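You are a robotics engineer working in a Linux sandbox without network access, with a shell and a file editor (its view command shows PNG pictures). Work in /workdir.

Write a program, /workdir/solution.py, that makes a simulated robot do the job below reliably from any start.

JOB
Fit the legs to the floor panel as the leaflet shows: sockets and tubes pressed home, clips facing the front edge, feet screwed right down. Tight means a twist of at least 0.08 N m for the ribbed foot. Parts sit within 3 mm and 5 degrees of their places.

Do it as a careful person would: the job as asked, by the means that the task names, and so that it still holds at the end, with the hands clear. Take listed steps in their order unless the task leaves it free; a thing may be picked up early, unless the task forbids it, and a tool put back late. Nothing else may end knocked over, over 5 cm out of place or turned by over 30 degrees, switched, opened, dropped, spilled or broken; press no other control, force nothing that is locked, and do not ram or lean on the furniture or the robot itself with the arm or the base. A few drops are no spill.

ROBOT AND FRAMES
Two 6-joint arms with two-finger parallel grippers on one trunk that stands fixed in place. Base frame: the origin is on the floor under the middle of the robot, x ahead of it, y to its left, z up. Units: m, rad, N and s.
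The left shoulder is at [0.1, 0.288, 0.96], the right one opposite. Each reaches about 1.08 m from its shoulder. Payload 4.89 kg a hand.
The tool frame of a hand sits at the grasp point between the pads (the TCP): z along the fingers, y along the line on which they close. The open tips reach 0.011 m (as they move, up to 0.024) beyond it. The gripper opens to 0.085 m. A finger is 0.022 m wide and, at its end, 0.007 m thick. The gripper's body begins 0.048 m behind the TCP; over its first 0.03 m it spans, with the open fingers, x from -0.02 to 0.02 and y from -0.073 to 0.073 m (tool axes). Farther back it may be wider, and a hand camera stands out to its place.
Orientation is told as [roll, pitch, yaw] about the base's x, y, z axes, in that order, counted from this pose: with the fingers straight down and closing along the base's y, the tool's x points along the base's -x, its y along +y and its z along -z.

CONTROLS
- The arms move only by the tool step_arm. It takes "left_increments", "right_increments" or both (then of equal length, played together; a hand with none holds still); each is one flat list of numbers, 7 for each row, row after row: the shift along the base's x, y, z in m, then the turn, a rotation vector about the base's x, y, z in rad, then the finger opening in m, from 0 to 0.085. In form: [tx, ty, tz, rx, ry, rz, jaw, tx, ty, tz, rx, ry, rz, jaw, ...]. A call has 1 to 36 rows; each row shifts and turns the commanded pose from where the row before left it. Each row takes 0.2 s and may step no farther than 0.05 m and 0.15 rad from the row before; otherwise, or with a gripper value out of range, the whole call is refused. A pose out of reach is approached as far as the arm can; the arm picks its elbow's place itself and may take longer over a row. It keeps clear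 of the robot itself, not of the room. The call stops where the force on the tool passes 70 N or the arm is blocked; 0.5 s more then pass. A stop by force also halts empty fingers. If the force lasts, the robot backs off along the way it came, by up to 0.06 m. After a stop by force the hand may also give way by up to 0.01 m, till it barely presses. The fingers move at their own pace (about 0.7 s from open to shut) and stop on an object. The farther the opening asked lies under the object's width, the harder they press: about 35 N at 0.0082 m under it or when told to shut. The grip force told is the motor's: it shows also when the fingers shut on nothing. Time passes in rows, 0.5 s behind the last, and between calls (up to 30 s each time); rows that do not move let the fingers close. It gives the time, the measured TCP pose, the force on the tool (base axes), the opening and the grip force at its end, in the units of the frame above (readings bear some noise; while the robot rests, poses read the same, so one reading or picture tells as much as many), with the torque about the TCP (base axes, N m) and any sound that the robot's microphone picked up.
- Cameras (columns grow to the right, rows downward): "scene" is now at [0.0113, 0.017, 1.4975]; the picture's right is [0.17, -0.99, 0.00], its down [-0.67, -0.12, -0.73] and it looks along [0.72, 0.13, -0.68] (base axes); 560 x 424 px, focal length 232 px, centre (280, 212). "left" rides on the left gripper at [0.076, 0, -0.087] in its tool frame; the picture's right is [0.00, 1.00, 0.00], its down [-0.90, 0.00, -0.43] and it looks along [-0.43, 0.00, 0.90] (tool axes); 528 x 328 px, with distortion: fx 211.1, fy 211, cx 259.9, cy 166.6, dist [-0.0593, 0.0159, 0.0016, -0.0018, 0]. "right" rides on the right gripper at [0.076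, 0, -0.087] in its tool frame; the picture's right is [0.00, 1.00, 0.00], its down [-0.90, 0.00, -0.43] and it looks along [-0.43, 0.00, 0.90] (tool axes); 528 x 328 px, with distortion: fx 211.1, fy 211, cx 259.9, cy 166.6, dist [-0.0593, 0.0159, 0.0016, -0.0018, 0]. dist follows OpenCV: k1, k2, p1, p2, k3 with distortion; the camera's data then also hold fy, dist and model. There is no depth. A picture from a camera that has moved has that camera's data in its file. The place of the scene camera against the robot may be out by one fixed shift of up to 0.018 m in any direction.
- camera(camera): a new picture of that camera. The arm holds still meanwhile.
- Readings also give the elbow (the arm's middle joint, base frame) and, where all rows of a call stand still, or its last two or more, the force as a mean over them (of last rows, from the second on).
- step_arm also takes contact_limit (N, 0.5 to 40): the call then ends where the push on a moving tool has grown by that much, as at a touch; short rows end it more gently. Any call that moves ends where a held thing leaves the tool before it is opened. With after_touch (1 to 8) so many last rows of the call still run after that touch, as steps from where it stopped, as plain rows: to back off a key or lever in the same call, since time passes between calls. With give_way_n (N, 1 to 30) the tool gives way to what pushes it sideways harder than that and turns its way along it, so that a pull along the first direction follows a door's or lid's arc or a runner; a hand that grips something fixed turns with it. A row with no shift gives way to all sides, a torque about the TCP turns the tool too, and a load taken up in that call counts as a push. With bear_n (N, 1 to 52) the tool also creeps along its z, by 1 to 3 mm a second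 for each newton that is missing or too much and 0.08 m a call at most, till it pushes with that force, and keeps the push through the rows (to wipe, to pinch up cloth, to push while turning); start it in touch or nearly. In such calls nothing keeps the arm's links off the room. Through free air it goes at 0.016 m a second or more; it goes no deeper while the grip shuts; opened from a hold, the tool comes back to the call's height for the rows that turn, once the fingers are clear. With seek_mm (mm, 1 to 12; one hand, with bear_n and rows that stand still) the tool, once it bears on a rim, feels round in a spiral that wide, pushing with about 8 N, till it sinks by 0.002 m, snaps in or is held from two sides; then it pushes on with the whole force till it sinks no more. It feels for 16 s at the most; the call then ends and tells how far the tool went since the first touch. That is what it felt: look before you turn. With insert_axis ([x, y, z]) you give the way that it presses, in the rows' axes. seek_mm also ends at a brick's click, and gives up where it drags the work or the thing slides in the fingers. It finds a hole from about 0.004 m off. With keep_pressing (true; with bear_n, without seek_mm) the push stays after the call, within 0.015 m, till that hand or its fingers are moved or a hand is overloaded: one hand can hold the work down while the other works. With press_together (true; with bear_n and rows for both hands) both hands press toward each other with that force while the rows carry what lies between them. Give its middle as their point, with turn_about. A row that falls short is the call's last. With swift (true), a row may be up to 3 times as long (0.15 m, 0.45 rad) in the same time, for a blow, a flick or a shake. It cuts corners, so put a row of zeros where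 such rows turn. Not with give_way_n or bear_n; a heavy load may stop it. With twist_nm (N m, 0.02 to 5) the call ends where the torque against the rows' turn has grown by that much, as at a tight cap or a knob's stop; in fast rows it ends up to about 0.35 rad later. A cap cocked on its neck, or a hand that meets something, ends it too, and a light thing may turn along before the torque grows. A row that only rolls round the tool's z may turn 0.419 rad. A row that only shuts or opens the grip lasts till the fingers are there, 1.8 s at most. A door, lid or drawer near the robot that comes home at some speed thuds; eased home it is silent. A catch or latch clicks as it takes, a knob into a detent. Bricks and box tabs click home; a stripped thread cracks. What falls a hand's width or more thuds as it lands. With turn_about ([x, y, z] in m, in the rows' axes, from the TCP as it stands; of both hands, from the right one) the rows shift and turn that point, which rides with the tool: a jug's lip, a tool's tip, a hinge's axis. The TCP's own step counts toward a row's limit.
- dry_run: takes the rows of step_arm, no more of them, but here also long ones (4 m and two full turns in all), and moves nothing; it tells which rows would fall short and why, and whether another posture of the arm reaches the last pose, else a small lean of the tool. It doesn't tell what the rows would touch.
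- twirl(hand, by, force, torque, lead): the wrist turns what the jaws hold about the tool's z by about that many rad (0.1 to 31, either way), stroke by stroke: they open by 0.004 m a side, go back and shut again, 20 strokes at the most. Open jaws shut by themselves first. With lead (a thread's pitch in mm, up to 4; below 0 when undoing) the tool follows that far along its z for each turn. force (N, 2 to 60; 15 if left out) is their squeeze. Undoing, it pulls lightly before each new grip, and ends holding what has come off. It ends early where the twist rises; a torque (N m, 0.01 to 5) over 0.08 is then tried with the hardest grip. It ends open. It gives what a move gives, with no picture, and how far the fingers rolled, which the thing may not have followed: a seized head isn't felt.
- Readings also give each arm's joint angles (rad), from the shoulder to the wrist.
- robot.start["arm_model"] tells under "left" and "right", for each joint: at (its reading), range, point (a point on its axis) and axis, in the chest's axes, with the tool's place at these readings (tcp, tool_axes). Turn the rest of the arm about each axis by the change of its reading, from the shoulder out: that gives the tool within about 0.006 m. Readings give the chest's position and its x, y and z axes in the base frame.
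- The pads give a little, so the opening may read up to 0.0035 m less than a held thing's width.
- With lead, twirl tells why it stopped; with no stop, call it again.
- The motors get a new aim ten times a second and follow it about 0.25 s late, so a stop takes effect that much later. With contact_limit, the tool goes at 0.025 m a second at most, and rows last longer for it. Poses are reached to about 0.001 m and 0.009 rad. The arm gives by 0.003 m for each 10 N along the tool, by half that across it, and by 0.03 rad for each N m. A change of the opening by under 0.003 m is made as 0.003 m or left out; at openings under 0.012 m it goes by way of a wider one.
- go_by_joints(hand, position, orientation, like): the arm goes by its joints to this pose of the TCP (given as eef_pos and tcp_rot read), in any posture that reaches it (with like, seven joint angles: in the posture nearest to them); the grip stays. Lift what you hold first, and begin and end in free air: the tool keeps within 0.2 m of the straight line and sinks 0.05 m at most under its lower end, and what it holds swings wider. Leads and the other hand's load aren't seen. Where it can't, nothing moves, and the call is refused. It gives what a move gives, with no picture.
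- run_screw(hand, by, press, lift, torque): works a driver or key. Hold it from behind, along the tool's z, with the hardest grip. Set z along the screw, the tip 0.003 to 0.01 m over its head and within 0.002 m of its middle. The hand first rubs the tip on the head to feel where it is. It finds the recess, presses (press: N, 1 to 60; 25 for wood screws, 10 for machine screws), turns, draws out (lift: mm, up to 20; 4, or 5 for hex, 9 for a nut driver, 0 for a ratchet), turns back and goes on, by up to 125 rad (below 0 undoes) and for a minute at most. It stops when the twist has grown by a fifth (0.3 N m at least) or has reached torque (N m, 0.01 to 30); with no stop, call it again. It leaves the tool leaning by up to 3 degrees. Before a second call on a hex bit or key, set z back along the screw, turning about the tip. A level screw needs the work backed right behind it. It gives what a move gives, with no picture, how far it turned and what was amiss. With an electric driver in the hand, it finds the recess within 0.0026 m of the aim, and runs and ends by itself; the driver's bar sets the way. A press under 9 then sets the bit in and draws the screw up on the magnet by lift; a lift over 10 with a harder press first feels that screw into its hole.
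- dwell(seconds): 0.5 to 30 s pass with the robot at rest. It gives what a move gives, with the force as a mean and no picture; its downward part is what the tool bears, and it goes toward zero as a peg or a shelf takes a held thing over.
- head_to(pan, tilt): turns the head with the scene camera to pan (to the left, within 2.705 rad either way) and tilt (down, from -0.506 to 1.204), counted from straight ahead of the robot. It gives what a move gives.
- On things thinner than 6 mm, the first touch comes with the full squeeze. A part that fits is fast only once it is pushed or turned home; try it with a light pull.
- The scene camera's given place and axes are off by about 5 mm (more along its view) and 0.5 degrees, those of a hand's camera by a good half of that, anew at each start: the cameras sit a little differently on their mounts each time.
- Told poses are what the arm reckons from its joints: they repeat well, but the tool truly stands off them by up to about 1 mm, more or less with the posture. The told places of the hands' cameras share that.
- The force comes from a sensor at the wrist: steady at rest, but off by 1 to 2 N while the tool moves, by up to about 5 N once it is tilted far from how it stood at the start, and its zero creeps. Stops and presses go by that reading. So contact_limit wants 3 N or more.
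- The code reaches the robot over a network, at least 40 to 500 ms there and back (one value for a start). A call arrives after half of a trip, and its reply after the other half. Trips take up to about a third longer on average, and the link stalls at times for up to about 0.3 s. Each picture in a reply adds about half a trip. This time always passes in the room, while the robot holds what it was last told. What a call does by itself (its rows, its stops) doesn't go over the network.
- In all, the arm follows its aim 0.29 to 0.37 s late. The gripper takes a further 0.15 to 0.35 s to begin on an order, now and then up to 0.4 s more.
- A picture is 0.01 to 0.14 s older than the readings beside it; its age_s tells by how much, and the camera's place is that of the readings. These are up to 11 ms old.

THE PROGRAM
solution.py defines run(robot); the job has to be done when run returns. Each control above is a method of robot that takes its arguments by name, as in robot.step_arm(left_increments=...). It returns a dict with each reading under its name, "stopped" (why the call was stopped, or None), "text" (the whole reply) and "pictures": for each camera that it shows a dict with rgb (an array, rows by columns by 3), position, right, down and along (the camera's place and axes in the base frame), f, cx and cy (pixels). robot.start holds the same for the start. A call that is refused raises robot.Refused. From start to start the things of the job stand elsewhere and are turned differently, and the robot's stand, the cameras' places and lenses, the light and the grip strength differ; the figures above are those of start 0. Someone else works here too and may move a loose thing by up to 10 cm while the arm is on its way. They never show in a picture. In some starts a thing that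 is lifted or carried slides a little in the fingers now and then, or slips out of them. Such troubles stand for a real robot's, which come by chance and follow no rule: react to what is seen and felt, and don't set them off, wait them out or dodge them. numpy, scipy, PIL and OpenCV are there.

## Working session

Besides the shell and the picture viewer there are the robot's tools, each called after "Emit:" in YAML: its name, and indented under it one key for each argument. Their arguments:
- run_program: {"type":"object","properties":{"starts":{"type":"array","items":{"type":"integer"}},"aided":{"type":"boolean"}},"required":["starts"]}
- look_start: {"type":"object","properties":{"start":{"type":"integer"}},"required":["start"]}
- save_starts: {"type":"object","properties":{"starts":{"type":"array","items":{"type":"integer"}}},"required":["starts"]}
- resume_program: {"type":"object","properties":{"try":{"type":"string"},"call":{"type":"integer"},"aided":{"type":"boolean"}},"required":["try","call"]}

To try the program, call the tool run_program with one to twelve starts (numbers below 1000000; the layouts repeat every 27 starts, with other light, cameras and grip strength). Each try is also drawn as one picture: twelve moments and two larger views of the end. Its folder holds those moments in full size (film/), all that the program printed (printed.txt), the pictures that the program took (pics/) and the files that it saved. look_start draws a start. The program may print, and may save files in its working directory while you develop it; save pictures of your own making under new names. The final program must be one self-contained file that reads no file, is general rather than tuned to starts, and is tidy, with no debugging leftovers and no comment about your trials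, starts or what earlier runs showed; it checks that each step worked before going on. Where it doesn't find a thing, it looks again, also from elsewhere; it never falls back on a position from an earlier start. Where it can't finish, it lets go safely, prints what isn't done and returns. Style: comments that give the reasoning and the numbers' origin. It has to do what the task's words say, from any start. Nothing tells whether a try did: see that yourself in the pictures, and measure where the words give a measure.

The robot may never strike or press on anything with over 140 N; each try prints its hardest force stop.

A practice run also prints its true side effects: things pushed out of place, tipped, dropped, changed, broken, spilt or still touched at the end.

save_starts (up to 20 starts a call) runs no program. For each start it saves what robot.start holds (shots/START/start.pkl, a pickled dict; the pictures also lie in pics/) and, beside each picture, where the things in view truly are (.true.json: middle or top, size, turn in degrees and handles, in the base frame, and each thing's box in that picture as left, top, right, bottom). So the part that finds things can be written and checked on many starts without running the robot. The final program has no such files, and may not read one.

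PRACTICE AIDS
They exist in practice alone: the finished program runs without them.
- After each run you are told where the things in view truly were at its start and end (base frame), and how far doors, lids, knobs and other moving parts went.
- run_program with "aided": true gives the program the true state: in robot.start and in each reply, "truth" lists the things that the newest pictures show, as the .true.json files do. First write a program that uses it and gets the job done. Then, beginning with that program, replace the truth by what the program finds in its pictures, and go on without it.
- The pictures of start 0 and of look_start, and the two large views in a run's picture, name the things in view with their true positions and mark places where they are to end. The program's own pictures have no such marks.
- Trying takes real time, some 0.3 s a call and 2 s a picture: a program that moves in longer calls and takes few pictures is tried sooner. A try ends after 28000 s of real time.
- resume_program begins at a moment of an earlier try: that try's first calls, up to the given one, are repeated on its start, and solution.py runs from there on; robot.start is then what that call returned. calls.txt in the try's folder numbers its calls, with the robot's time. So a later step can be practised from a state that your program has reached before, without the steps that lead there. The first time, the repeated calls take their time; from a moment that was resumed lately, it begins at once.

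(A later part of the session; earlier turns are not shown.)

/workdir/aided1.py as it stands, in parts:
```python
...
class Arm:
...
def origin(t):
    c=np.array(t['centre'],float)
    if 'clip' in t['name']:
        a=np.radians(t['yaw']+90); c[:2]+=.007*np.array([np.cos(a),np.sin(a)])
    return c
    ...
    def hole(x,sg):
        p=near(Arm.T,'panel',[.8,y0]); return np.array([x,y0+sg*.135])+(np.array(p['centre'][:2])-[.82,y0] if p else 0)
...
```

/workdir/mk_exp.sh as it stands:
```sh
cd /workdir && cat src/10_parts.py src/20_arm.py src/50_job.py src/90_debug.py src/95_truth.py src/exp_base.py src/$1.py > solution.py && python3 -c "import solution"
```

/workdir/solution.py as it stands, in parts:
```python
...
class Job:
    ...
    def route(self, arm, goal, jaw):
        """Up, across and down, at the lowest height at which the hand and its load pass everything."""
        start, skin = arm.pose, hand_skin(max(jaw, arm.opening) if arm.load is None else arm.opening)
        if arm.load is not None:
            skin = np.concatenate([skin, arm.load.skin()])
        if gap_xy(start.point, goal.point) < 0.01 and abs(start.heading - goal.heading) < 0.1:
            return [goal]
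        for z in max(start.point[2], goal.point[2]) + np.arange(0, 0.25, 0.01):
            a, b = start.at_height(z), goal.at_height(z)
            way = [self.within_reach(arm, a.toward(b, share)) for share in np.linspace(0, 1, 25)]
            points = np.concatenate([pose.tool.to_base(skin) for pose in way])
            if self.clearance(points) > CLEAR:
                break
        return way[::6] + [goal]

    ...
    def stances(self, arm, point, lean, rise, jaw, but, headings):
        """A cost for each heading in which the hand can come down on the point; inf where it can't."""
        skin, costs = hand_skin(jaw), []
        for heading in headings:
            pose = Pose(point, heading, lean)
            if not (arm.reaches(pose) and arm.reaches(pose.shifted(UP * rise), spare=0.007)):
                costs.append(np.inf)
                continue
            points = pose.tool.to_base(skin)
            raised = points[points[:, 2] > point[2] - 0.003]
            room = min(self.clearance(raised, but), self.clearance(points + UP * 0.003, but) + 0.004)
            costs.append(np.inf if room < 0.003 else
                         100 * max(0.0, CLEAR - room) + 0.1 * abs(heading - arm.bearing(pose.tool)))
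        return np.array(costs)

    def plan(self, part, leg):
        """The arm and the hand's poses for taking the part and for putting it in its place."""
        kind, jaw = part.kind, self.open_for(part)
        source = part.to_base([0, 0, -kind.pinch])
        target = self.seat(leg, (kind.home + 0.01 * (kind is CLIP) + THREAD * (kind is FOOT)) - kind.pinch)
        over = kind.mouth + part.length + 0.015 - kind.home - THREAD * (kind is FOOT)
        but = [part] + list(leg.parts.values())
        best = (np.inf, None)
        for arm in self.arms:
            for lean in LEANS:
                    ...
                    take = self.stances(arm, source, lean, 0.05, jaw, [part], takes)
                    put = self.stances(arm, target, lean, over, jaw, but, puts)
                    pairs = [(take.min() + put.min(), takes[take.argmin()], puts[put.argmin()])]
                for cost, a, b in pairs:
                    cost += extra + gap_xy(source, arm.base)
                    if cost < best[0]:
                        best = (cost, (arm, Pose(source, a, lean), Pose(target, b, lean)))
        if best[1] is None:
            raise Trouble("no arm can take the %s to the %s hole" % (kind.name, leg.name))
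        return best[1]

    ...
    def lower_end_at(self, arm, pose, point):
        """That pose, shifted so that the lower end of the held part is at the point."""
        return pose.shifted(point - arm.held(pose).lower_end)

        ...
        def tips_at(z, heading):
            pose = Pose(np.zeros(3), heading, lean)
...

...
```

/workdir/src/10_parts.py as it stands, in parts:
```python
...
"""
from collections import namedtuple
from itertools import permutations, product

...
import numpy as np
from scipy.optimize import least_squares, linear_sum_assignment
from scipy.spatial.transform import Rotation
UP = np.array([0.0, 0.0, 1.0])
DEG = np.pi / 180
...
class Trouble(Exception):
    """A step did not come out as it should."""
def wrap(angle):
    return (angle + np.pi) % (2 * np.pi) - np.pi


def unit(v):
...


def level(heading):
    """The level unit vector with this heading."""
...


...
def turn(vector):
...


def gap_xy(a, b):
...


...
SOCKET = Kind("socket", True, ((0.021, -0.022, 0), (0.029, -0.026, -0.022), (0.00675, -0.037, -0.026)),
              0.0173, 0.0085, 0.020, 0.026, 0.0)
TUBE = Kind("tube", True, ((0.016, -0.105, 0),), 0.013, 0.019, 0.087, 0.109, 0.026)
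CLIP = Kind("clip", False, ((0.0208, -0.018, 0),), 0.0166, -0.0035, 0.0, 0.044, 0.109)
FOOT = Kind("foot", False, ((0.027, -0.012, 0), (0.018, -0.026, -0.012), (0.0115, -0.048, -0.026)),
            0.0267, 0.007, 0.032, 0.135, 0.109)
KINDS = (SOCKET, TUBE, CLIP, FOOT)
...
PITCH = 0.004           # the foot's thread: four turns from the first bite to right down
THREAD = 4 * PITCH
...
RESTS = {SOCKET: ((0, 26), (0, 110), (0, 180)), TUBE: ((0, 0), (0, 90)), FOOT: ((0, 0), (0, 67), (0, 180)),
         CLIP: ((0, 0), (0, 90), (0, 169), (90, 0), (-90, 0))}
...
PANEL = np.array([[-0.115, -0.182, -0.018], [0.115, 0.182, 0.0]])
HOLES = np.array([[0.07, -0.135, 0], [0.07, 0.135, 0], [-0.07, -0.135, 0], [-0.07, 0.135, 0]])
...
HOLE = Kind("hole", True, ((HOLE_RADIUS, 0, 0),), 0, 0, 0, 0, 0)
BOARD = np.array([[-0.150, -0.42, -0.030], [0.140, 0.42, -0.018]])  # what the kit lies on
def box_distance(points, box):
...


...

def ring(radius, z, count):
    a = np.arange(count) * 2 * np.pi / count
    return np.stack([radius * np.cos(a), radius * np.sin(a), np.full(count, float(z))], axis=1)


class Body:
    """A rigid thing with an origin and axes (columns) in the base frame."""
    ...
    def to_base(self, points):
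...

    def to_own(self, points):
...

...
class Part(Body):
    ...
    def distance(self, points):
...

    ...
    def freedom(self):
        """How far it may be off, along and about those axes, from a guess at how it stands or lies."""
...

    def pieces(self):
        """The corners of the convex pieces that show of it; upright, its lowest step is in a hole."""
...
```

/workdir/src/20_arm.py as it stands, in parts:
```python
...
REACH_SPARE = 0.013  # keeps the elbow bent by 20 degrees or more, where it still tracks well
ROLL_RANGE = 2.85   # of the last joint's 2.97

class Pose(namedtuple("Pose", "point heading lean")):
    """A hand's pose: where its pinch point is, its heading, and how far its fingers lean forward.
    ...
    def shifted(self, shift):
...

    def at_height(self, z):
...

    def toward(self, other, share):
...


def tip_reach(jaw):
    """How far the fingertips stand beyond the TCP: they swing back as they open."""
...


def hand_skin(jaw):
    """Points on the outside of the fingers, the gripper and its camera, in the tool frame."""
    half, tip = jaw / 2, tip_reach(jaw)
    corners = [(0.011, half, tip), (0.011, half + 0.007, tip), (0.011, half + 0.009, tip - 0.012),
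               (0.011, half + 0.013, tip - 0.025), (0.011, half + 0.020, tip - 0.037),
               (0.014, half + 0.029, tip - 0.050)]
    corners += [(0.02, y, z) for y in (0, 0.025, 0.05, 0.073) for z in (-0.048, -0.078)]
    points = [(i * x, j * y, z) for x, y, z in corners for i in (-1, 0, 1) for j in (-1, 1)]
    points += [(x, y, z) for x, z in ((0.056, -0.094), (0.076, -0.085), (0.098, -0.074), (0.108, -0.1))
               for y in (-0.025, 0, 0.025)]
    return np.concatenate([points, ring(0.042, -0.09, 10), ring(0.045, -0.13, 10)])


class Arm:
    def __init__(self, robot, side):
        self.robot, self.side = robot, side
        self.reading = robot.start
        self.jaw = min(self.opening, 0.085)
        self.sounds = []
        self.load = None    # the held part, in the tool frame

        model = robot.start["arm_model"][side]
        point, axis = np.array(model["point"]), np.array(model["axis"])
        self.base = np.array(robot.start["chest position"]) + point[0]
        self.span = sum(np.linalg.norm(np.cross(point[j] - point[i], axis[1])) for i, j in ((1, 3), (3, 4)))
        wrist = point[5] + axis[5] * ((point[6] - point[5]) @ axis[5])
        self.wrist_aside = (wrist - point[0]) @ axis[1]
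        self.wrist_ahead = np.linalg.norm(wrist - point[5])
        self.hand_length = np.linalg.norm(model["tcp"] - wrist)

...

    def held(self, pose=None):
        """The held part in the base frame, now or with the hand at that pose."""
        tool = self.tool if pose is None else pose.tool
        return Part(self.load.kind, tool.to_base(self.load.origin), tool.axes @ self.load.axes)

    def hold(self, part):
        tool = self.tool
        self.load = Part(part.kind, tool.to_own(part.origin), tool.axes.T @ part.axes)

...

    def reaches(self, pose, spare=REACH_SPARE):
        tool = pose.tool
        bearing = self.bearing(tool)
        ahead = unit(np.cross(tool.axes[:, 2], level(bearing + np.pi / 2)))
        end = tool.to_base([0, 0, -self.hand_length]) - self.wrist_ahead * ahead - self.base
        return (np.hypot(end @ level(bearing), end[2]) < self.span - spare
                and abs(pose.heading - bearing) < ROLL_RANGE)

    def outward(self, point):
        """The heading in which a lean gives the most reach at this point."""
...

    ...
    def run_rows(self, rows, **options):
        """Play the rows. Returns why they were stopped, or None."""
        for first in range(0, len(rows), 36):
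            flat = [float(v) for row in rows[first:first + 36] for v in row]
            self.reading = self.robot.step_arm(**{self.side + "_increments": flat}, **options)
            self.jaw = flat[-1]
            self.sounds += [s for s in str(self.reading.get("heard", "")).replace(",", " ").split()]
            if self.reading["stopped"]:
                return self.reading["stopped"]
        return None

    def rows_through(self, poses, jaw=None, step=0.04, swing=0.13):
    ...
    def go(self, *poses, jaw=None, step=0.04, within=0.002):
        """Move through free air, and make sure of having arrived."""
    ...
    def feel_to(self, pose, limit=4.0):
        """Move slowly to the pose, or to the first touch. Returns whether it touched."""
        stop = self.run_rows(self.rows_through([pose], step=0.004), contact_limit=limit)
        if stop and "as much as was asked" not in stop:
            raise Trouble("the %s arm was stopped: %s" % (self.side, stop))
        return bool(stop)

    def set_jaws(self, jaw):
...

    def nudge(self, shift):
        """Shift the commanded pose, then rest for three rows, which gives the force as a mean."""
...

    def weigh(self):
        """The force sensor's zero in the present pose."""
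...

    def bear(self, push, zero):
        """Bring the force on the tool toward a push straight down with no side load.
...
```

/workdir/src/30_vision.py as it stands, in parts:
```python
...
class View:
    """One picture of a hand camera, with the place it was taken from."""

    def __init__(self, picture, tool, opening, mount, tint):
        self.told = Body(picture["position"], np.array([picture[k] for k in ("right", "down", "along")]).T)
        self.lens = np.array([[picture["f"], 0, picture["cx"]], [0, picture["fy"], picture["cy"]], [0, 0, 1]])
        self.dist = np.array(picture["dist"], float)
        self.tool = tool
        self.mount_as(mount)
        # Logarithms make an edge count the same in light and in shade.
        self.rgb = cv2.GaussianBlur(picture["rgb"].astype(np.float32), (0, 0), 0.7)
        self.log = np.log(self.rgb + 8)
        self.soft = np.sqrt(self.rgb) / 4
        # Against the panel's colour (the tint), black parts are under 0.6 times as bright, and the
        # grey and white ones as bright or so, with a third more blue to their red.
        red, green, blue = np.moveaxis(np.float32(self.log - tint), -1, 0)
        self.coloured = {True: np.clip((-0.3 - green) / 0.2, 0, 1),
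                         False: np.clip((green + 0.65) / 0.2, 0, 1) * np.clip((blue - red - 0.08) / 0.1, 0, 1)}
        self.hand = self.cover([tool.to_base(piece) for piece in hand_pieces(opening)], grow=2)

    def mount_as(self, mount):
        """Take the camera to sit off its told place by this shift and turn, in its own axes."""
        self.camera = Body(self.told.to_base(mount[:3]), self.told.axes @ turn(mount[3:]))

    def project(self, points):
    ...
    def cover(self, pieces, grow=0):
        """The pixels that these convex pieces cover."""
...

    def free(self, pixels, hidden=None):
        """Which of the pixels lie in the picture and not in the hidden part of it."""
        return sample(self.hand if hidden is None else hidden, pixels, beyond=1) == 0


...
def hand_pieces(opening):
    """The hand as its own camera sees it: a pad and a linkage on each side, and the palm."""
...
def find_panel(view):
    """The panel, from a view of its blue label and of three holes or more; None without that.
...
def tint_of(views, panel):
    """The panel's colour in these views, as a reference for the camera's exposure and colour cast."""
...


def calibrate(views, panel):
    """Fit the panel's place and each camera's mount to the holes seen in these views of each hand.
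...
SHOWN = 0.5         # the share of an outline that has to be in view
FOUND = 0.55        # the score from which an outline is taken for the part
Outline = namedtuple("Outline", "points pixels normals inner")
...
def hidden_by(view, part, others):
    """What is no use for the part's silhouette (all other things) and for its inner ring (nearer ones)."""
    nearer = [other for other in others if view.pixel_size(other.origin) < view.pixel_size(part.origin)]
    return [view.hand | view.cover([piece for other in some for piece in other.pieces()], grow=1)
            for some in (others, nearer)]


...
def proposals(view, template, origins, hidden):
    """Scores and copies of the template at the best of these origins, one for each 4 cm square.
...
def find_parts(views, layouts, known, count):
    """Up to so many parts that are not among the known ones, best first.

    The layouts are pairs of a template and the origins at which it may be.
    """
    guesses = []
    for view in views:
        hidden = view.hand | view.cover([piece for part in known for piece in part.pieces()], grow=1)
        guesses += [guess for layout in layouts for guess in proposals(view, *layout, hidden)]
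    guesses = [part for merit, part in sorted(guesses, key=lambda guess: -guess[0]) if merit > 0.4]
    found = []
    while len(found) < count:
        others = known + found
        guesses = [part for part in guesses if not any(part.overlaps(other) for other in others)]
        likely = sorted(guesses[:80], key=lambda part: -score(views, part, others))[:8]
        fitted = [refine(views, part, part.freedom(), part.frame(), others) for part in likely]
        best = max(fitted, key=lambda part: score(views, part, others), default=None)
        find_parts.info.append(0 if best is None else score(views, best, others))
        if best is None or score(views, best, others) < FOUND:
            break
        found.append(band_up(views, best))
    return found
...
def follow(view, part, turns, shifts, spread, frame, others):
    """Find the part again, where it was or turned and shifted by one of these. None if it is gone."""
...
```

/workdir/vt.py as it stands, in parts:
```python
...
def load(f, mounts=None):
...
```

```bash
cd /workdir; mkdir -p old; cp -r src old/src_v1; python3 - <<'EOF'
s=open('src/30_vision.py').read()
s=s.replace('''    return [view.hand | view.cover([piece for other in some for piece in other.pieces()], grow=1)
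            for some in (others, nearer)]
''','''    return view.taken_by(others), view.taken_by(nearer)
''')
s=s.replace('''        hidden = view.hand | view.cover([piece for part in known for piece in part.pieces()], grow=1)
        guesses += [guess for layout in layouts for guess in proposals(view, *layout, hidden)]
''','''        guesses += [guess for layout in layouts for guess in proposals(view, *layout, view.taken_by(known))]
''')
s=s.replace('''    def free(self, pixels''','''    def taken_by(self, parts):
        """The pixels that the hand and these parts take up."""
        key = tuple(parts)
        if key not in self.masks:
            self.masks[key] = self.hand | self.cover([piece for part in parts for piece in part.pieces()], grow=1)
        return self.masks[key]

    def free(self, pixels''')
s=s.replace('''        self.camera = Body(self.told.to_base(mount[:3]), self.told.axes @ turn(mount[3:]))
''','''        self.camera = Body(self.told.to_base(mount[:3]), self.told.axes @ turn(mount[3:]))
''')
s=s.replace('''        self.hand = self.cover(''','''        self.masks = {}
        self.hand = self.cover(''')
s=s.replace("FOUND = 0.55 ","FOUND = 0.58 ")
open('src/30_vision.py','w').write(s)

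s=open('src/10_parts.py').read()
s=s.replace("from itertools","from functools import lru_cache\nfrom itertools")
s=s.replace("def ring(","@lru_cache(maxsize=200)\ndef ring(")
s=s.replace(", linear_sum_assignment","")
open('src/10_parts.py','w').write(s)

s=open('src/20_arm.py').read()
s=s.replace('''        self.load = None    # the held part, in the tool frame
''','''        self.load = None    # the held part, in the tool frame
        self.source = None  # the pose in which it was taken
        self.mount, self.tint = np.zeros(6), np.zeros(3)    # the camera's errors of place and of colour
''')
s=s.replace('''    def reaches(self, pose, spare=REACH_SPARE):
        tool = pose.tool
        bearing = self.bearing(tool)
        ahead = unit(np.cross(tool.axes[:, 2], level(bearing + np.pi / 2)))
        end = tool.to_base([0, 0, -self.hand_length]) - self.wrist_ahead * ahead - self.base
        return (np.hypot(end @ level(bearing), end[2]) < self.span - spare
                and abs(pose.heading - bearing) < ROLL_RANGE)
''','''    def joints(self, pose):
        """The middles of the three wrist joints, from the hand back to the forearm's end."""
        tool = pose.tool
        left = level(self.bearing(tool) + np.pi / 2)
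        last = tool.to_base([0, 0, -self.hand_length])
        middle = last - self.wrist_ahead * unit(np.cross(tool.axes[:, 2], left))
        return np.array([last, middle, middle - self.wrist_aside * left])

    def spine(self, pose):
        """Points along the wrist and under the forearm, which rises from there to the elbow."""
        joints = self.joints(pose)
        back = unit(self.base - joints[2])
        return np.vstack([joints, (joints[1:] + joints[:-1]) / 2, joints[2] + np.outer([0.07, 0.14, 0.21], back)])

    def reaches(self, pose, spare=REACH_SPARE):
        return (np.linalg.norm(self.joints(pose)[2] - self.base) < self.span - spare
                and abs(pose.heading - self.bearing(pose.tool)) < ROLL_RANGE)

    def within_reach(self, pose):
        """The pose, drawn in toward the arm's base as far as need be."""
        for _ in range(80):
            if self.reaches(pose, spare=0.006):
                break
            pose = pose.shifted(-0.004 * level(self.outward(pose.point)))
        return pose
''')
s=s.replace('''            self.sounds += [s for s in str(self.reading.get("heard", "")).replace(",", " ").split()]
''','''            self.sounds += re.findall("snap|pop", str(self.reading.get("heard")))
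''')
s=s.replace('''        stop = self.run_rows(self.rows_through([pose], step=0.004), contact_limit=limit)
        if stop and "as much as was asked" not in stop:
            raise Trouble("the %s arm was stopped: %s" % (self.side, stop))
        return bool(stop)
''','''        free = self.force
        for _ in range(4):
            stop = self.run_rows(self.rows_through([pose], step=0.004), contact_limit=limit)
            if not stop:
                return False
            if "as much as was asked" not in stop:
                raise Trouble("the %s arm was stopped: %s" % (self.side, stop))
            # The sensor is off by up to 2 N in motion, so only a push that lasts at rest is a touch.
            if np.linalg.norm(self.force - free) > 1.5:
                break
        return True
''')
s=s.replace('''    def held(self, pose=None):''','''    def look(self):
        picture = self.robot.camera(camera=self.side)["pictures"][self.side]
        return View(picture, self.tool, self.opening, self.mount, self.tint)

    def held(self, pose=None):''')
s=s.replace("ROLL_RANGE = 2.85 ","WRIST_RADIUS = 0.06  # the wrist's housings, round the middles of their joints\nROLL_RANGE = 2.85 ")
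open('src/20_arm.py','w').write(s)
s=open('src/10_parts.py').read()
s=s.replace("from collections import","import re\nfrom collections import")
open('src/10_parts.py','w').write(s)
EOF
cat > src/40_bench.py <<'EOF'


# ---------------------------------------------------------------- the bench, and room to move on it

LEANS = DEG * np.array([0, 6, 10, 14, 18, 22, 26, 30])
CLEAR = 0.012       # kept between the moving hand and anything else
# What the waiting parts stand in or on, as boxes from their rims: two racks and a peg.
STANDS = {SOCKET: np.array([[-0.026, -0.048, -0.038], [0.026, 0.048, -0.026]]),
          FOOT: np.array([[-0.026, -0.048, -0.05], [0.026, 0.048, -0.026]]),
          TUBE: np.array([[-0.012, -0.012, -0.105], [0.012, 0.012, -0.081]])}


class Leg:
    def __init__(self, hole):
        self.hole = hole
        self.front = hole[0] < 0
        self.name = "%s %s" % ("front" if self.front else "rear", "left" if hole[1] > 0 else "right")
        self.offset = np.zeros(3)   # where the working hand last found it, against the panel's fit
        self.parts = {}             # by kind
        self.sounds = []            # the snaps and pops since its last push fit was set in
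        self.done = set()           # the kinds whose step has been finished and checked

    @property
    def snapped(self):
        return self.sounds[-1:] == ["snap"]


class Bench:
    """What is where, and how a hand can get at it."""

    def __init__(self, panel):
        self.panel = panel
        self.legs = [Leg(hole) for hole in HOLES]
        self.loose = []
        self.boxes = [BOARD, PANEL]     # in the panel's frame

    def seat(self, leg, height):
        return self.panel.to_base(leg.hole + UP * height) + leg.offset

    def height(self, leg, point):
        return point[2] - self.seat(leg, 0)[2]

    def parts(self, but=()):
        fitted = [part for leg in self.legs for part in leg.parts.values()]
        return [part for part in self.loose + fitted if part not in but]

    def add_stands(self):
        """Note the stands under the waiting parts. The kit is the same on both sides of the panel."""
        for part in self.loose:
            if part.kind in STANDS:
                x, y, z = self.panel.to_own(part.origin)
                self.boxes += [STANDS[part.kind] + [x, side * y, z] for side in (-1, 1)]

    def ground(self, xy):
        """The height of the bench, the board or the panel at these places in the panel's frame."""
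        z = np.full(len(xy), BOARD[0, 2])
        for box in (BOARD, PANEL):
            z[((xy > box[0, :2]) & (xy < box[1, :2])).all(axis=1)] = box[1, 2]
        return z

    def layouts(self, kind, low, high, fallen):
        """The ways in which a part may stand or lie in this region, each with its possible origins."""
        xy = np.stack(np.meshgrid(*(np.arange(a, b, 0.003) for a, b in zip(low, high))), axis=-1).reshape(-1, 2)
        layouts = []
        for roll, pitch in RESTS[kind] if fallen else [(0, 0)]:
            headings = 360 if kind is CLIP or pitch % 90 else 180 if pitch == 90 else 1
            for heading in range(0, headings, 15):
                axes = Rotation.from_euler("xyz", [roll, pitch, heading], degrees=True).as_matrix()
                template = Part(kind, np.zeros(3), axes)
                z = self.ground(xy) - template.skin()[:, 2].min() if fallen else np.full(len(xy), kind.stock)
                layouts.append((template, self.panel.to_base(np.column_stack([xy, z]))))
        return layouts

    def clearance(self, points, but=()):
        own = self.panel.to_own(points)
        low, high = np.transpose(self.boxes, (1, 0, 2))
        gaps = [own[:, 2].min() - BOARD[0, 2], box_distance(own[:, None], (low, high)).min()]
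        return min(gaps + [part.distance(points).min() for part in self.parts(but)])

    def room(self, arm, poses, skin, but=()):
        """The least gap that the hand (or these points of it) and the wrist keep in these poses."""
        hand = np.concatenate([pose.tool.to_base(skin) for pose in poses])
        wrist = np.concatenate([arm.spine(pose) for pose in poses])
        return min(self.clearance(hand, but), self.clearance(wrist) - WRIST_RADIUS)

    def route(self, arm, goal, jaw):
        """Up, across and down, at the lowest height at which the hand and its load pass everything."""
        start, skin = arm.pose, hand_skin(max(jaw, arm.opening) if arm.load is None else arm.opening)
        if arm.load is not None:
            skin = np.concatenate([skin, arm.load.skin()])
        if (gap_xy(start.point, goal.point) < 0.01
                and np.hypot(start.heading - goal.heading, start.lean - goal.lean) < 0.1):
            return [goal]
        for z in max(start.point[2], goal.point[2]) + np.arange(0, 0.25, 0.01):
            a, b = start.at_height(z), goal.at_height(z)
            way = [arm.within_reach(a.toward(b, share)) for share in np.linspace(0, 1, 25)]
            if self.room(arm, way, skin) > CLEAR:
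                break
        return way[::6] + [goal]

    def stances(self, arm, point, lean, rise, jaw, but, headings):
        """A cost for each heading in which the hand can come down on the point; inf where it can't."""
        skin, costs = hand_skin(jaw), []
        for heading in headings:
            pose = Pose(point, heading, lean)
            if not (arm.reaches(pose) and arm.reaches(pose.shifted(UP * rise), spare=0.007)):
                costs.append(np.inf)
                continue
            # The fingertips may come closer to the ground than the rest of the hand to anything.
            points = pose.tool.to_base(skin)
            room = min(self.room(arm, [pose], skin[points[:, 2] > point[2] - 0.003], but),
                       self.clearance(points + UP * 0.003, but) + 0.004)
            costs.append(np.inf if room < 0.003 else
                         100 * max(0.0, CLEAR - room) + 0.1 * abs(heading - arm.bearing(pose.tool)))
        return np.array(costs)

    def stance_over(self, arms, leg, height, jaw):
        """An arm, and a pose in which its empty hand can work on the top of the leg."""
        point = self.seat(leg, height)
        for lean, arm in product(LEANS, sorted(arms, key=lambda arm: gap_xy(point, arm.base))):
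            headings = arm.outward(point) + DEG * np.arange(-90, 91, 10)
            costs = self.stances(arm, point, lean, 0.03, jaw, list(leg.parts.values()), headings)
            if np.isfinite(costs.min()):
                return arm, Pose(point, headings[costs.argmin()], lean)
        raise Trouble("no hand can get at the %s leg" % leg.name)

    def stance_beside(self, arms, leg):
        """An arm, a pose in which it grips the tube between the clip and the foot, and one to start from."""
        point, skin, best = self.seat(leg, 0.078), hand_skin(0.046), (0.003, None)
        for arm, lean, aside in product(arms, DEG * np.array([55, 50, 60]), DEG * np.arange(-110, 111, 10)):
            grip = Pose(point, arm.outward(point) + aside, lean)
            back = grip.shifted(-0.06 * level(grip.heading))
            way = [grip, grip.toward(back, 0.5)] + [back.shifted(UP * z) for z in (0, 0.03, 0.06, 0.09)]
            if all(arm.reaches(pose) for pose in way):
                merit = min(self.room(arm, way, skin, [leg.parts[TUBE]]), 0.01) - 0.001 * abs(aside)
                best = max(best, (merit, (arm, grip, back)), key=lambda option: option[0])
        if best[1] is None:
            raise Trouble("no hand can get at the %s tube from the side" % leg.name)
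        return best[1]

    def plan(self, arms, part, leg):
        """The arm and the hand's poses for taking the part and for putting it in its place."""
        kind, jaw = part.kind, open_for(part)
        source = part.to_base([0, 0, -kind.pinch])
        target = self.seat(leg, kind.home + LET_GO[kind] - kind.pinch)
        over = kind.mouth + part.length + 0.015 - kind.home - LET_GO[kind]
        but = [part] + list(leg.parts.values())
        best = (np.inf, None)
        for arm in arms:
            for lean in LEANS:
                extra = 4 * lean
                if extra > best[0]:
                    break
                if kind is CLIP:
                    # The fingers go on the ring's sides, clear of the plate, from either end.
                    askew = np.tile(DEG * np.arange(-30, 31, 10), 5)
                    takes = part.heading + np.repeat(np.pi * np.arange(-2, 3), 7) + askew
                    turns = wrap(self.panel.heading + np.pi - part.heading) + 2 * np.pi * np.arange(-1, 2)
                    take = self.stances(arm, source, lean, 0.05, jaw, [part], takes) + 0.5 * abs(askew)
                    pairs = [(take[i] + self.stances(arm, target, lean, over, jaw, but, [takes[i] + by])[0],
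                              takes[i], takes[i] + by) for i in np.flatnonzero(np.isfinite(take)) for by in turns]
                else:
                    takes, puts = (arm.outward(p) + DEG * np.arange(-90, 91, 10) for p in (source, target))
                    take = self.stances(arm, source, lean, 0.05, jaw, [part], takes)
                    put = self.stances(arm, target, lean, over, jaw, but, puts)
                    pairs = [(take.min() + put.min(), takes[take.argmin()], puts[put.argmin()])]
                for cost, a, b in pairs:
                    cost += extra + gap_xy(source, arm.base)
                    if cost < best[0]:
                        best = (cost, (arm, Pose(source, a, lean), Pose(target, b, lean)))
        if best[1] is None:
            raise Trouble("no arm can take the %s to the %s hole" % (kind.name, leg.name))
        return best[1]


# How far over its home a part is let go. The palm meets the tube's end before a clip is quite down.
# A foot is let go short of its thread, which would pull a gripped one sideways.
LET_GO = {SOCKET: 0.0, TUBE: 0.0, CLIP: 0.0095, FOOT: THREAD + 0.002}


def open_for(part):
    return part.width + (0.012 if part.kind is CLIP else 0.02)
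EOF
cat > src/50_job.py <<'EOF'


# ---------------------------------------------------------------- the job

COUNTS = {SOCKET: 4, FOOT: 4, TUBE: 4, CLIP: 2}     # the plainest to see come first
# Where to feel for an opening that was missed: twice on the aim, then on two rings round it.
PECKS = np.vstack([np.zeros((2, 3)), ring(0.0013, 0, 6), ring(0.0024, 0, 10)])


def plane(first, second, reach_first, reach_second, step):
    """Shifts on a grid along two directions."""
    grid = product(np.arange(*reach_first, step), np.arange(*reach_second, step))
    return np.array(list(grid)) @ [first, second]


class Job:
    def __init__(self, robot):
        self.arms = [Arm(robot, "left"), Arm(robot, "right")]
        self.bench = None

    # ---- getting about

    def park(self, arm):
        """Rest the hand in front of its own shoulder, short of the bench and well above it."""
        rest = Pose(arm.base + [0.46, 0.12 * np.sign(arm.base[1]), 0.08], 0.0, 0.0)
        if np.linalg.norm(arm.pose.point - rest.point) > 0.02:
            arm.go(*([rest] if self.bench is None else self.bench.route(arm, rest, arm.jaw)), within=0.01)

    def travel(self, arm, goal, jaw=None, within=0.002):
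        """Bring the hand to the goal, with the other one out of the way."""
        jaw = arm.jaw if jaw is None else jaw
        self.park(self.arms[arm is self.arms[0]])
        arm.go(*([goal] if self.bench is None else self.bench.route(arm, goal, jaw)), jaw=jaw, within=within)

    def look_from(self, arm, pose):
        self.travel(arm, arm.within_reach(pose), 0.085, within=0.01)
        return arm.look()

    def lift_off(self, arm, leg):
        top = max(part.origin[2] for part in leg.parts.values())
        arm.go(arm.within_reach(arm.pose.at_height(max(arm.pose.point[2], top + 0.04))), within=0.004)

    # ---- finding things

    def seek_panel(self):
        """Sweep the space in front of the robot, from the height of its rest, till the panel shows."""
        for ahead, aside in product((0.72, 0.6, 0.8), (0.2, 0.0, -0.2, 0.45, -0.45)):
            arm = self.arms[aside < 0]
            panel = find_panel(self.look_from(arm, Pose(np.array([ahead, aside, arm.base[2] + 0.08]), 0.0, 0.0)))
            if panel is not None:
                return panel
        raise Trouble("the floor panel is nowhere to be seen")

    def survey(self):
        """Find the panel and the parts, and how the two cameras truly sit."""
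        for arm in self.arms:
            self.park(arm)
        panel = self.seek_panel()
        self.bench = Bench(panel)
        # Two views of the kit on the hand's own side, then the holes from all round and at a lean,
        # which tells heights. All are well above the 0.087 m of a waiting tube.
        spots = [(-0.06, 0.31, 0.23, 0, 0), (0, 0.31, 0.18, -30, 0), (-0.03, 0.05, 0.22, 0, 0),
                 (-0.04, 0.12, 0.13, 115, 0), (-0.06, 0.12, 0.13, 0, 30), (-0.09, 0.12, 0.13, 0, -20),
                 (-0.04, 0.12, 0.13, -115, 0)]
        views = []
        for arm, side in zip(self.arms, (1, -1)):
            tag(self, "survey")
            views.append([self.look_from(arm, Pose(panel.to_base([x, side * y, z]),
                                                   panel.heading + side * heading * DEG, lean * DEG))
                          for x, y, z, heading, lean in spots])
        self.bench.panel, mounts = calibrate(views, panel)
        for arm, own, mount in zip(self.arms, views, mounts):
            arm.mount, arm.tint = mount, tint_of(own, self.bench.panel)
            for view in own:
                view.correct(arm.mount, arm.tint)
        kit = views[0][:2] + views[1][:2]
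        for kind, count in COUNTS.items():
            layouts = self.bench.layouts(kind, BOARD[0, :2] - 0.01, BOARD[1, :2] + 0.01, fallen=False)
            self.bench.loose += find_parts(kit, layouts, self.bench.loose, count)
        self.bench.add_stands()
        log_survey(self)

    def look_again(self, arm, part):
        """The loose part as the hand over it now sees it."""
        bench = self.bench
        turns = np.outer(DEG * np.arange(-30, 31, 10), UP) if part.kind is CLIP else [np.zeros(3)]
        shifts = plane(level(0), level(np.pi / 2), (-0.024, 0.025), (-0.024, 0.025), 0.002)
        tag(self, part.kind.name + "_near")
        found = follow(arm.look(), part, turns, shifts, part.freedom(), part.frame(), bench.parts([part]))
        log_part(self, arm, "near", found)
        bench.loose.remove(part)
        if found is None:
            raise Trouble("the %s is no longer where it was" % part.kind.name)
        bench.loose.append(found)
        return found

    def look_in_hand(self, arm, view):
        """Find how the held part sits. It can only slide along the pads and turn between them."""
        part, across = arm.held(), arm.tool.axes[:, 1]
        frame = np.column_stack([np.cross(across, UP), across, UP])
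        spread = [0.002, 0.0015, 0.002, 0.005, 0.03, 0.1 * (part.kind is CLIP)]
        shifts = plane(frame[:, 0], UP, (-0.012, 0.0125), (-0.018, 0.0065), 0.0015)
        behind = [other for other in self.bench.parts() if other.kind.black and part.kind.black]
        found = follow(view, part, np.outer(DEG * np.arange(-30, 31, 3), across), shifts, spread, frame, behind)
        log_part(self, arm, "held", found)
        if found is None:
            raise Trouble("the %s is not in the hand as it was taken" % part.kind.name)
        arm.hold(found)
        arm.jaw_middle.append(arm.load.origin[1])

    def look_at_leg(self, view, leg, part, others):
        """Find a part of the leg, or its hole, and take the leg to stand there."""
        shifts = plane(level(0), level(np.pi / 2), (-0.006, 0.0065), (-0.006, 0.0065), 0.001)
        found = follow(view, part, [np.zeros(3)], shifts, [0.002, 0.002, 0.0002, 0.005, 0.005, 0], np.eye(3), others)
        log_part(self, None, "leg", found)
        if found is None:
            raise Trouble("the %s %s is not to be seen in its place" % (leg.name, part.kind.name))
        leg.offset[:2] += (found.origin - self.bench.seat(leg, 0))[:2]
        return found

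    # ---- taking a part to its place

    def choose(self, kind, leg):
        """The loose part of this kind that is nearest to the leg."""
        if not any(part.kind is kind for part in self.bench.loose):
            raise Trouble("no %s is left to be seen" % kind.name)
        return min((part for part in self.bench.loose if part.kind is kind),
                   key=lambda part: gap_xy(part.origin, self.bench.seat(leg, 0)))

    def fetch(self, part, leg):
        """Take the part. Returns the arm, and its pose for putting the part in place."""
        jaw = open_for(part)
        # Someone may move it while the arm is on its way, so the grip waits for a look that finds no change.
        for _ in range(5):
            arm, take, put = self.bench.plan(self.arms, part, leg)
            self.travel(arm, take.shifted(UP * 0.045), jaw)
            before, part = part, self.look_again(arm, part)
            if np.linalg.norm(part.skin() - before.skin(), axis=1).max() < 0.004:
                break
        take = take._replace(point=part.to_base([0, 0, -part.kind.pinch]))
        arm.go(take.shifted(UP * 0.03), within=0.0008)
        if arm.feel_to(take, limit=6):
            raise Trouble("the fingers met something on the way down to the %s" % part.kind.name)
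        arm.set_jaws(0)
        if abs(arm.opening - part.width) > 0.003:
            raise Trouble("the jaws missed the %s" % part.kind.name)
        arm.hold(part)
        arm.source = arm.pose
        self.bench.loose.remove(part)
        arm.go(arm.pose.shifted(UP * 0.035), step=0.012)
        return arm, put

    def aim(self, arm, leg, put):
        """See the held part and its opening in one picture, in which the arm's own errors cancel.

        Returns the hand's pose that holds the part upright and, for a clip, facing the front.
        """
        bench, kind = self.bench, arm.load.kind
        # From here the camera sees the opening past a socket's flange or a clip's plate.
        ahead = {SOCKET: 0.012, CLIP: 0.04}.get(kind, 0) * level(put.heading)
        self.travel(arm, arm.within_reach(arm.lower_end_at(put, bench.seat(leg, kind.mouth + 0.065) + ahead)))
        tag(self, kind.name + "_held")
        view = arm.look()
        self.look_in_hand(arm, view)
        under = {SOCKET: HOLE, TUBE: SOCKET}.get(kind, TUBE)
        self.look_at_leg(view, leg, Part(under, bench.seat(leg, kind.mouth)),
                         bench.parts([leg.parts.get(under)]) + [arm.held()])
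        forward = arm.held(put).axes[:, 2] @ level(put.heading)
        if abs(forward) > 1.5 * DEG:    # less is within the error of seeing it
            put = put._replace(lean=put.lean + np.arcsin(forward))
        if kind is CLIP:
            put = put._replace(heading=put.heading + wrap(bench.panel.heading + np.pi - arm.held(put).heading))
        return put

    def insert(self, arm, leg, put):
        """Lower the held part into its place, as far as it goes freely. Returns the sensor's zero."""
        bench, kind = self.bench, arm.load.kind
        for count, aside in enumerate(PECKS):
            if count < 2:
                put = self.aim(arm, leg, put)
            goal = bench.seat(leg, kind.mouth + 0.004) + aside
            arm.go(arm.lower_end_at(put, goal + UP * 0.004), step=0.02)
            arm.nudge(goal - arm.held().lower_end)
            log(arm, "miss %s" % (1000 * (goal - arm.held().lower_end)).round(1))
            zero = arm.force
            # The push fits go on till they meet their catch.
            rest = kind.home + LET_GO[kind] - 0.004 * kind.black
            touched = arm.feel_to(arm.pose.shifted(UP * (rest - bench.height(leg, arm.held().origin))))
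            depth = kind.mouth - bench.height(leg, arm.held().lower_end)
            log(arm, "peck %d touched %s depth %.1f %s" % (count, touched, 1000 * depth, (arm.force - zero).round(1)))
            if not touched or depth > 0.004:
                return zero
            arm.nudge(UP * 0.008)
        raise Trouble("the %s does not go into its place" % kind.name)

    def place(self, kind, leg):
        arm, put = self.fetch(self.choose(kind, leg), leg)
        if kind.black:
            leg.sounds.clear()
        zero = self.insert(arm, leg, put)
        if kind is SOCKET:
            self.press(arm, leg, zero)
        leg.parts[kind] = Part(kind, self.bench.seat(leg, kind.home + THREAD * (kind is FOOT)),
                               turn(UP * arm.held().heading))
        arm.set_jaws(arm.load.width + 0.012)
        arm.load = None
        self.lift_off(arm, leg)

    # ---- pressing home

    def press(self, arm, leg, zero):
        """Press straight down, harder and harder, till it snaps. Sockets take 19 N and tubes 15 N."""
        pushed = np.zeros(3)
        for push in (8, 14, 19, 23, 27, 31, 35):
            pushed += arm.bear(push, zero)
            if leg.snapped:
                break
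        log(arm, "pressed %d %s" % (push, leg.sounds))
        arm.nudge(-pushed)

    def press_on_rim(self, leg, kind):
        """Press the socket or the tube home with the fingertips on its rim, where they cannot slip."""
        bench, jaw = self.bench, 2 * kind.bore - 0.004
        arm, pose = bench.stance_over(self.arms, leg, kind.home + 0.01, jaw)
        pose = tips_at(bench.seat(leg, kind.home), pose.heading, pose.lean, jaw)
        self.travel(arm, arm.within_reach(pose.shifted(UP * 0.03)), jaw)
        arm.go(pose.shifted(UP * 0.009), within=0.0008)
        zero = arm.weigh()
        if not arm.feel_to(pose.shifted(-UP * 0.006)):
            del leg.parts[kind]
            raise Trouble("the fingertips found no %s on the %s leg" % (kind.name, leg.name))
        log(arm, "rim %.1f" % (1000 * (arm.pose.point - pose.point)[2]))
        self.press(arm, leg, zero)
        log(arm, "rim after %.1f %s" % (1000 * (arm.pose.point - pose.point)[2], (arm.force - zero).round(1)))
        arm.nudge(UP * 0.008)
        self.lift_off(arm, leg)
        if not leg.snapped:
            raise Trouble("the %s %s does not snap home" % (leg.name, kind.name))

    def press_from_side(self, leg):
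        """Press the tube home again under its foot. A push on the foot does not do it."""
        arm, grip, back = self.bench.stance_beside(self.arms, leg)
        log(arm, "SIDE %s" % (grip,))
        self.travel(arm, back, 0.046)
        try:
            arm.go(grip, step=0.015, within=0.0007)
            zero = arm.weigh()
            arm.set_jaws(0)
            arm.weigh()
            self.press(arm, leg, zero)
        finally:
            arm.set_jaws(0.046)
            arm.go(back, step=0.015)
        arm.go(back.shifted(UP * 0.09))

    # ---- screwing a foot down

    def stroke_range(self, leg):
        """The arm, the least lean that leaves it a good stroke, and the headings between which that runs."""
        point = self.bench.seat(leg, FOOT.home + THREAD + 0.02)
        options = []
        for lean, arm in product(DEG * np.array([0, 10, 15, 20, 25]), self.arms):
            middle, ends = arm.outward(point), []
            for way in (0.05, -0.05):
                heading = middle
                while (arm.reaches(Pose(point, heading + way, lean), spare=0.009)
                       and (lean == 0 or abs(heading - middle) < 1.3)):
                    heading += way
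                ends.append(heading)
            merit = min(ends[0] - ends[1], 2.1) - 0.1 * lean - 0.01 * gap_xy(point, arm.base)
            options.append((merit, (arm, lean, *ends)))
        return max(options, key=lambda option: option[0])[1]

    def run_down(self, leg):
        """Spin the foot down with the fingertips resting on its top.

        A tube jumps out of its catch at 2.5 N sideways on the foot. A grip that is half a millimetre
        off gives that much, but fingertips that bear with 3 N slip first.
        """
        bench, jaw, push = self.bench, 0.036, 3.2
        arm, lean, first, last = self.stroke_range(leg)
        log(arm, "strokes %.2f %.2f %.2f" % (lean, first, last))

        def tips(height, heading):
            return tips_at(bench.seat(leg, height), heading, lean, jaw)

        def height():
            return (arm.pose.point - tips(0, 0).point)[2]

        def sweep(start, end, sink):
            count = int(abs(end - start) / (0.14 if lean else 0.3)) + 1
            tools = [tips(-sink * t, start + (end - start) * t).tool for t in np.linspace(0, 1, count + 1)]
            return [[*(b.origin - a.origin), 0, 0, (end - start) / count, jaw] for a, b in zip(tools, tools[1:])]

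        top = bench.height(leg, leg.parts[FOOT].origin)
        self.travel(arm, arm.within_reach(tips(top + 0.02, first)), jaw)
        arm.go(tips(top + 0.006, first), within=0.0007)
        zero = arm.weigh()
        if not arm.feel_to(tips(FOOT.home - 0.004, first), limit=3.5):
            del leg.parts[FOOT]
            raise Trouble("the fingertips found no foot on the %s leg" % leg.name)
        heights, rows = [height()], []
        home = heights[0] - (top - FOOT.home)
        log(arm, "top %.1f" % (1000 * (heights[0] - top)))
        full = PITCH * (first - last) / (2 * np.pi)
        for _ in range(int(THREAD / full) + 8):
            down = 0.0005 * (push - (arm.force - zero)[2])     # the hand gives half a millimetre a newton
            sink = np.clip(heights[-1] - home, 0, full)
            arm.run_rows(rows + [[0, 0, -down, 0, 0, 0, jaw]] + sweep(first, last, sink) + [[0] * 6 + [jaw]] * 2)
            heights.append(height())
            log(arm, "left %.1f sank %.1f %s %s" % (1000 * (heights[-1] - home), 1000 * (heights[-2] - heights[-1]), (arm.force - zero).round(1), leg.sounds))
            if heights[-2] - home < 0.3 * full + 0.0003:
                break
            rows = ([[0, 0, 0.006, 0, 0, 0, jaw], [0] * 6 + [jaw]] + sweep(last, first, 0)
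                    + [[0] * 6 + [jaw]] + [[0, 0, -0.003, 0, 0, 0, jaw]] * 2)
        arm.nudge(UP * 0.008)
        leg.parts[FOOT] = Part(FOOT, bench.seat(leg, FOOT.home + max(heights[-1] - home, 0)))

    def tighten(self, leg):
        """Grip the foot and turn it on in small steps. Returns whether the twist rose well over 0.08 N m."""
        bench, jaw = self.bench, 2 * FOOT.steps[0][0] + 0.014
        arm, lean, first, last = self.stroke_range(leg)
        foot = leg.parts[FOOT]
        grip = Pose(foot.to_base([0, 0, -FOOT.pinch]), (first + last) / 2 + 0.2, lean)
        self.travel(arm, grip.shifted(UP * 0.028), jaw)
        arm.go(grip, step=0.015, within=0.001)
        tag(self, "foot_low")
        foot = self.look_at_leg(arm.look(), leg, foot, [])
        # The jaws centre what they hold, so the parts held so far show where the camera sees their middle.
        grip = grip._replace(point=foot.to_base([0, 0, -FOOT.pinch]) - np.median(arm.jaw_middle) * arm.tool.axes[:, 1])
        for _ in range(4):
            off = (grip.point - arm.pose.point) @ arm.tool.axes[:, 1]
            log(arm, "off %.2f (middle %.2f)" % (1000 * off, 1000 * np.median(arm.jaw_middle)))
            if abs(off) < 0.00025:
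                break
            arm.nudge(UP * 0.004)
            arm.nudge(grip.point - arm.pose.point)
        no_twist, tight = arm.twist, False
        zero = arm.force
        arm.set_jaws(0)
        log(arm, "gripped %s %s" % (((arm.force - zero) @ arm.tool.axes).round(1), leg.sounds))
        for _ in range(14):
            if tight or not leg.snapped:
                break
            arm.run_rows([[0, 0, 0, 0, 0, -0.03, 0]])
            tight = arm.twist - no_twist > 0.15
            log(arm, "twist %.2f %s" % (arm.twist - no_twist, ((arm.force - zero) @ arm.tool.axes).round(1)))
        arm.set_jaws(jaw)
        self.lift_off(arm, leg)
        log(arm, "tight %s %s" % (tight, leg.sounds))
        return tight

    def screw_home(self, leg):
        """A loose tube only turns with its foot, so it is pressed home again whenever it has popped."""
        tight, down = False, False
        for _ in range(10):
            if not down:
                self.run_down(leg)
            if not leg.snapped:
                self.press_from_side(leg)
            if leg.snapped and not tight:
                tight = self.tighten(leg)
            down = tight or not leg.snapped
            if tight and leg.snapped:
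                return
        raise Trouble("the %s foot does not come tight" % leg.name)

    # ---- the order of work

    def fit(self, kind, leg):
        for arm in self.arms:
            arm.sounds = leg.sounds
        if kind not in leg.parts:
            self.place(kind, leg)
        if kind is FOOT:
            self.screw_home(leg)
        elif not leg.snapped:
            self.press_on_rim(leg, SOCKET if kind is SOCKET else TUBE)
        leg.done.add(kind)
        log_leg(self, leg)

    def recover(self):
        """After a trouble: get the hands empty and clear, and see where the parts are now."""
        recover_by_truth(self)

    def run(self):
        self.survey()
        for kind, leg in product(KINDS, self.bench.legs):
            under = {TUBE: SOCKET, CLIP: TUBE, FOOT: TUBE}.get(kind)
            if kind is CLIP and not leg.front or under and under not in leg.done:
                continue
            for _ in range(3):
                try:
                    print(kind.name, leg.name)
                    self.fit(kind, leg)
                    break
                except Trouble as trouble:
                    print("TROUBLE", trouble)
                    self.recover()
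        finish_debug(self)
        for arm in self.arms:
            self.park(arm)


def run(robot):
    Job(robot).run()
EOF
python3 - <<'EOF'
s=open('/workdir/src/20_arm.py').read()
s=s.replace('''def hand_skin(jaw):''','''def tips_at(point, heading, lean, jaw):
    """The pose that has the lowest edges of the fingertips on either side of the point."""
    pose = Pose(np.zeros(3), heading, lean)
    return pose.shifted(point - pose.tool.to_base([0.011 * np.sign(lean), 0, tip_reach(jaw)]))


def hand_skin(jaw):''')
s=s.replace('''    def hold(self, part):''','''    def lower_end_at(self, pose, point):
        """That pose, shifted so that the lower end of the held part is at the point."""
        return pose.shifted(point - self.held(pose).lower_end)

    def hold(self, part):''')
s=s.replace('''        self.source = None ''','''        self.jaw_middle = []    # where along the tool's y the camera has seen held parts
        self.source = None ''')
open('/workdir/src/20_arm.py','w').write(s)
s=open('/workdir/src/30_vision.py').read()
i=s.index('    def __init__(self, picture'); j=s.index('    def mount_as')
s=s[:i]+'''    def __init__(self, picture, tool, opening, mount, tint):
        self.told = Body(picture["position"], np.array([picture[k] for k in ("right", "down", "along")]).T)
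        self.lens = np.array([[picture["f"], 0, picture["cx"]], [0, picture["fy"], picture["cy"]], [0, 0, 1]])
        self.dist = np.array(picture["dist"], float)
        self.tool, self.opening = tool, opening
        self.rgb = cv2.GaussianBlur(picture["rgb"].astype(np.float32), (0, 0), 0.7)
        self.log = np.log(self.rgb + 8)     # for ratios of colours, which shade leaves alone
        self.soft = np.sqrt(self.rgb) / 4   # for edges: lifts those in shade, but not the grain there
        self.correct(mount, tint)

    def correct(self, mount, tint):
        self.mount_as(mount)
        self.hand = self.cover([self.tool.to_base(piece) for piece in hand_pieces(self.opening)], grow=2)
        self.masks = {}
        # Against the panel's colour (the tint), black parts are under 0.6 times as bright, and the
        # grey and white ones about as bright, with a third more blue to their red.
        red, green, blue = np.moveaxis(np.float32(self.log - tint), -1, 0)
        self.coloured = {True: np.clip((-0.3 - green) / 0.2, 0, 1),
                         False: np.clip((green + 0.65) / 0.2, 0, 1) * np.clip((blue - red - 0.08) / 0.1, 0, 1)}

'''+s[j:]
open('/workdir/src/30_vision.py','w').write(s)
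EOF
cat > src/90_debug.py <<'EOF'


# ================================================================ practice wrapper
import pickle, time, builtins
np.set_printoptions(suppress=True, linewidth=200)
def print(*a):
    with open('log.txt', 'a') as f: builtins.print(*a, file=f)
def log(arm, text):
    p = arm.pose
    print('   %6.1f %s %s | %s h%.2f l%.1f F%s o%.4f' % (arm.reading['clock'], arm.side[0], text, p.point.round(4), p.heading, p.lean/DEG, arm.force, arm.opening))
def tag(job, t): job.arms[0].robot.tag = t
NAMES = {'leg socket': SOCKET, 'leg tube': TUBE, 'plinth clip': CLIP, 'ribbed foot': FOOT}
def from_truth(t):
    kind = NAMES[t['name']]; c = np.array(t['centre'], float); h = np.radians(t['yaw']) - np.pi/2
    R = turn(UP*h) if kind is CLIP else np.eye(3)
    if t['tilt'] > 8: R = turn(np.array([0, np.radians(t['tilt']), 0]))
    if kind is CLIP: o = c - R @ [.007, 0, -.004]
    else: o = c + R @ [0, 0, -kind.steps[-1][1]/2]
    if t['tilt'] <= 8 and kind is not CLIP: o[2] = t['foot_top_z'][1]
    p = Part(kind, o, R); p.t = t; return p
def truths(job): return [from_truth(t) for t in job.arms[0].robot.truth or [] if t['name'] in NAMES]
def versus(T, p):
    c = [t for t in T if t.kind is p.kind]
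    if not c: return '?'
    t = min(c, key=lambda t: np.linalg.norm(t.middle - p.middle))
    return 'err %s tilt %.1f/%s%s' % (((p.middle - t.middle)*1000).round(1), p.tilt/DEG, t.t['tilt'], ' dyaw %.1f' % (wrap(p.heading - t.heading)/DEG) if p.kind is CLIP else '')
def log_part(job, arm, what, p):
    print('      p%03d %s %s %s' % (job.arms[0].robot.n, what, np.round(follow.info, 2), 'NONE' if p is None else '%s %s %s' % (p.kind.name, p.origin.round(4), versus(truths(job), p))))
def log_survey(job):
    b = job.bench; print('panel', b.panel.origin.round(4), round(b.panel.heading/DEG, 2), calibrate.info[:2], [(a.mount*1000).round(1) for a in job.arms])
    print('found', len(b.loose), np.round(find_parts.info, 2), 'cpu', time.process_time())
def log_leg(job, leg): print('   leg', leg.name, (leg.offset*1000).round(1), leg.sounds)
def recover_by_truth(self):
    for arm in self.arms:
        if arm.load is not None: print('   load at trouble', arm.opening)
        arm.set_jaws(min(.085, arm.opening + .015)); arm.load = None
        if arm.pose.point[2] < .95: arm.go(arm.within_reach(arm.pose.at_height(.97)))
    loose = []; b = self.bench; b.loose = []
    for arm, sg in zip(self.arms[::-1], (-1, 1)):
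        tag(self, 'lost'); self.look_from(arm, Pose(b.panel.origin + [-.1, .25*sg, .28], 0, 0))
        for p in truths(self):
            if p.tilt > .1: print('   FALLEN', p.t)
            elif all(np.linalg.norm(p.middle - q.middle) > .018 or q.kind is not p.kind for q in b.parts()): b.loose.append(p)
def finish_debug(self):
    b = self.bench
    for leg in b.legs[2:]:
        arm = self.arms[int(leg.hole[1] < 0)]; tag(self, 'final')
        self.travel(arm, Pose(b.seat(leg, .1) + [-.075, 0, 0], 0, 15*DEG), .085); arm.look()
    print([(l.name, [k.name for k in l.done], l.snapped) for l in b.legs])
class Spy:
    def __init__(s, robot):
        s.r = robot; s.start = robot.start; s.Refused = robot.Refused; s.n = 0; s.calls = 0; s.last = robot.start; s.tag = ''; s.truth = robot.start.get('truth'); s.extra = lambda: None
    def step_arm(s, **k):
        r = s.r.step_arm(**k); s.calls += 1; s.last = r
        if r.get('heard'): print('      [call %d %.1f heard %r]' % (s.calls, r['clock'], r['heard']))
        if r['stopped'] and 'as much as was asked' not in r['stopped']: print('      [call %d %.1f STOP %s]' % (s.calls, r['clock'], r['stopped'][:200]))
        return r
    def camera(s, camera):
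        r = s.r.camera(camera=camera); s.calls += 1; s.n += 1; s.truth = r.get('truth')
        if r.get('heard'): print('      [camera call %d heard %r]' % (s.calls, r['heard']))
        pickle.dump((r['pictures'][camera], dict(truth=s.truth, hand=camera, call=s.calls, extra=s.extra(), L={k: v for k, v in s.last.items() if k not in ('pictures', 'truth', 'arm_model')})), open('p%03d_%s.pkl' % (s.n, s.tag), 'wb'))
        return r
    def __getattr__(s, name):
        def f(**k):
            s.calls += 1; return getattr(s.r, name)(**k)
        return f
def plain(p): return None if p is None else (p.kind.name, p.origin.copy(), p.axes.copy())
def dump_state(j):
    b = j.bench
    return dict(arms={a.side: dict(load=plain(a.load), mount=a.mount, tint=a.tint, jaw=a.jaw, middle=list(a.jaw_middle), source=a.source and tuple(a.source)) for a in j.arms},
                bench=b and dict(panel=(b.panel.origin, b.panel.axes), loose=[plain(p) for p in b.loose], boxes=list(b.boxes),
                                 legs=[dict(offset=l.offset.copy(), parts=[plain(p) for p in l.parts.values()], sounds=list(l.sounds), done=[k.name for k in l.done]) for l in b.legs]))
def make_job(robot):
    spy = Spy(robot); j = Job(spy); spy.extra = lambda: dump_state(j); return j
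def run(robot):
    make_job(robot).run()
    print('cpu', time.process_time())
EOF
cat > mk.sh <<'EOF'
cd /workdir && cat src/10_parts.py src/20_arm.py src/30_vision.py src/40_bench.py src/50_job.py src/90_debug.py $(for e in "$@"; do echo src/$e.py; done) > solution.py && python3 -c "import solution"
EOF
sh mk.sh; python3 -m pyflakes solution.py 2>&1 | head; df -h /workdir | tail -1; du -sh runs
```

```text
python3.13: No module named pyflakes
/dev/vda        252G  2.6G   79G   4% /
1.1G	runs
```

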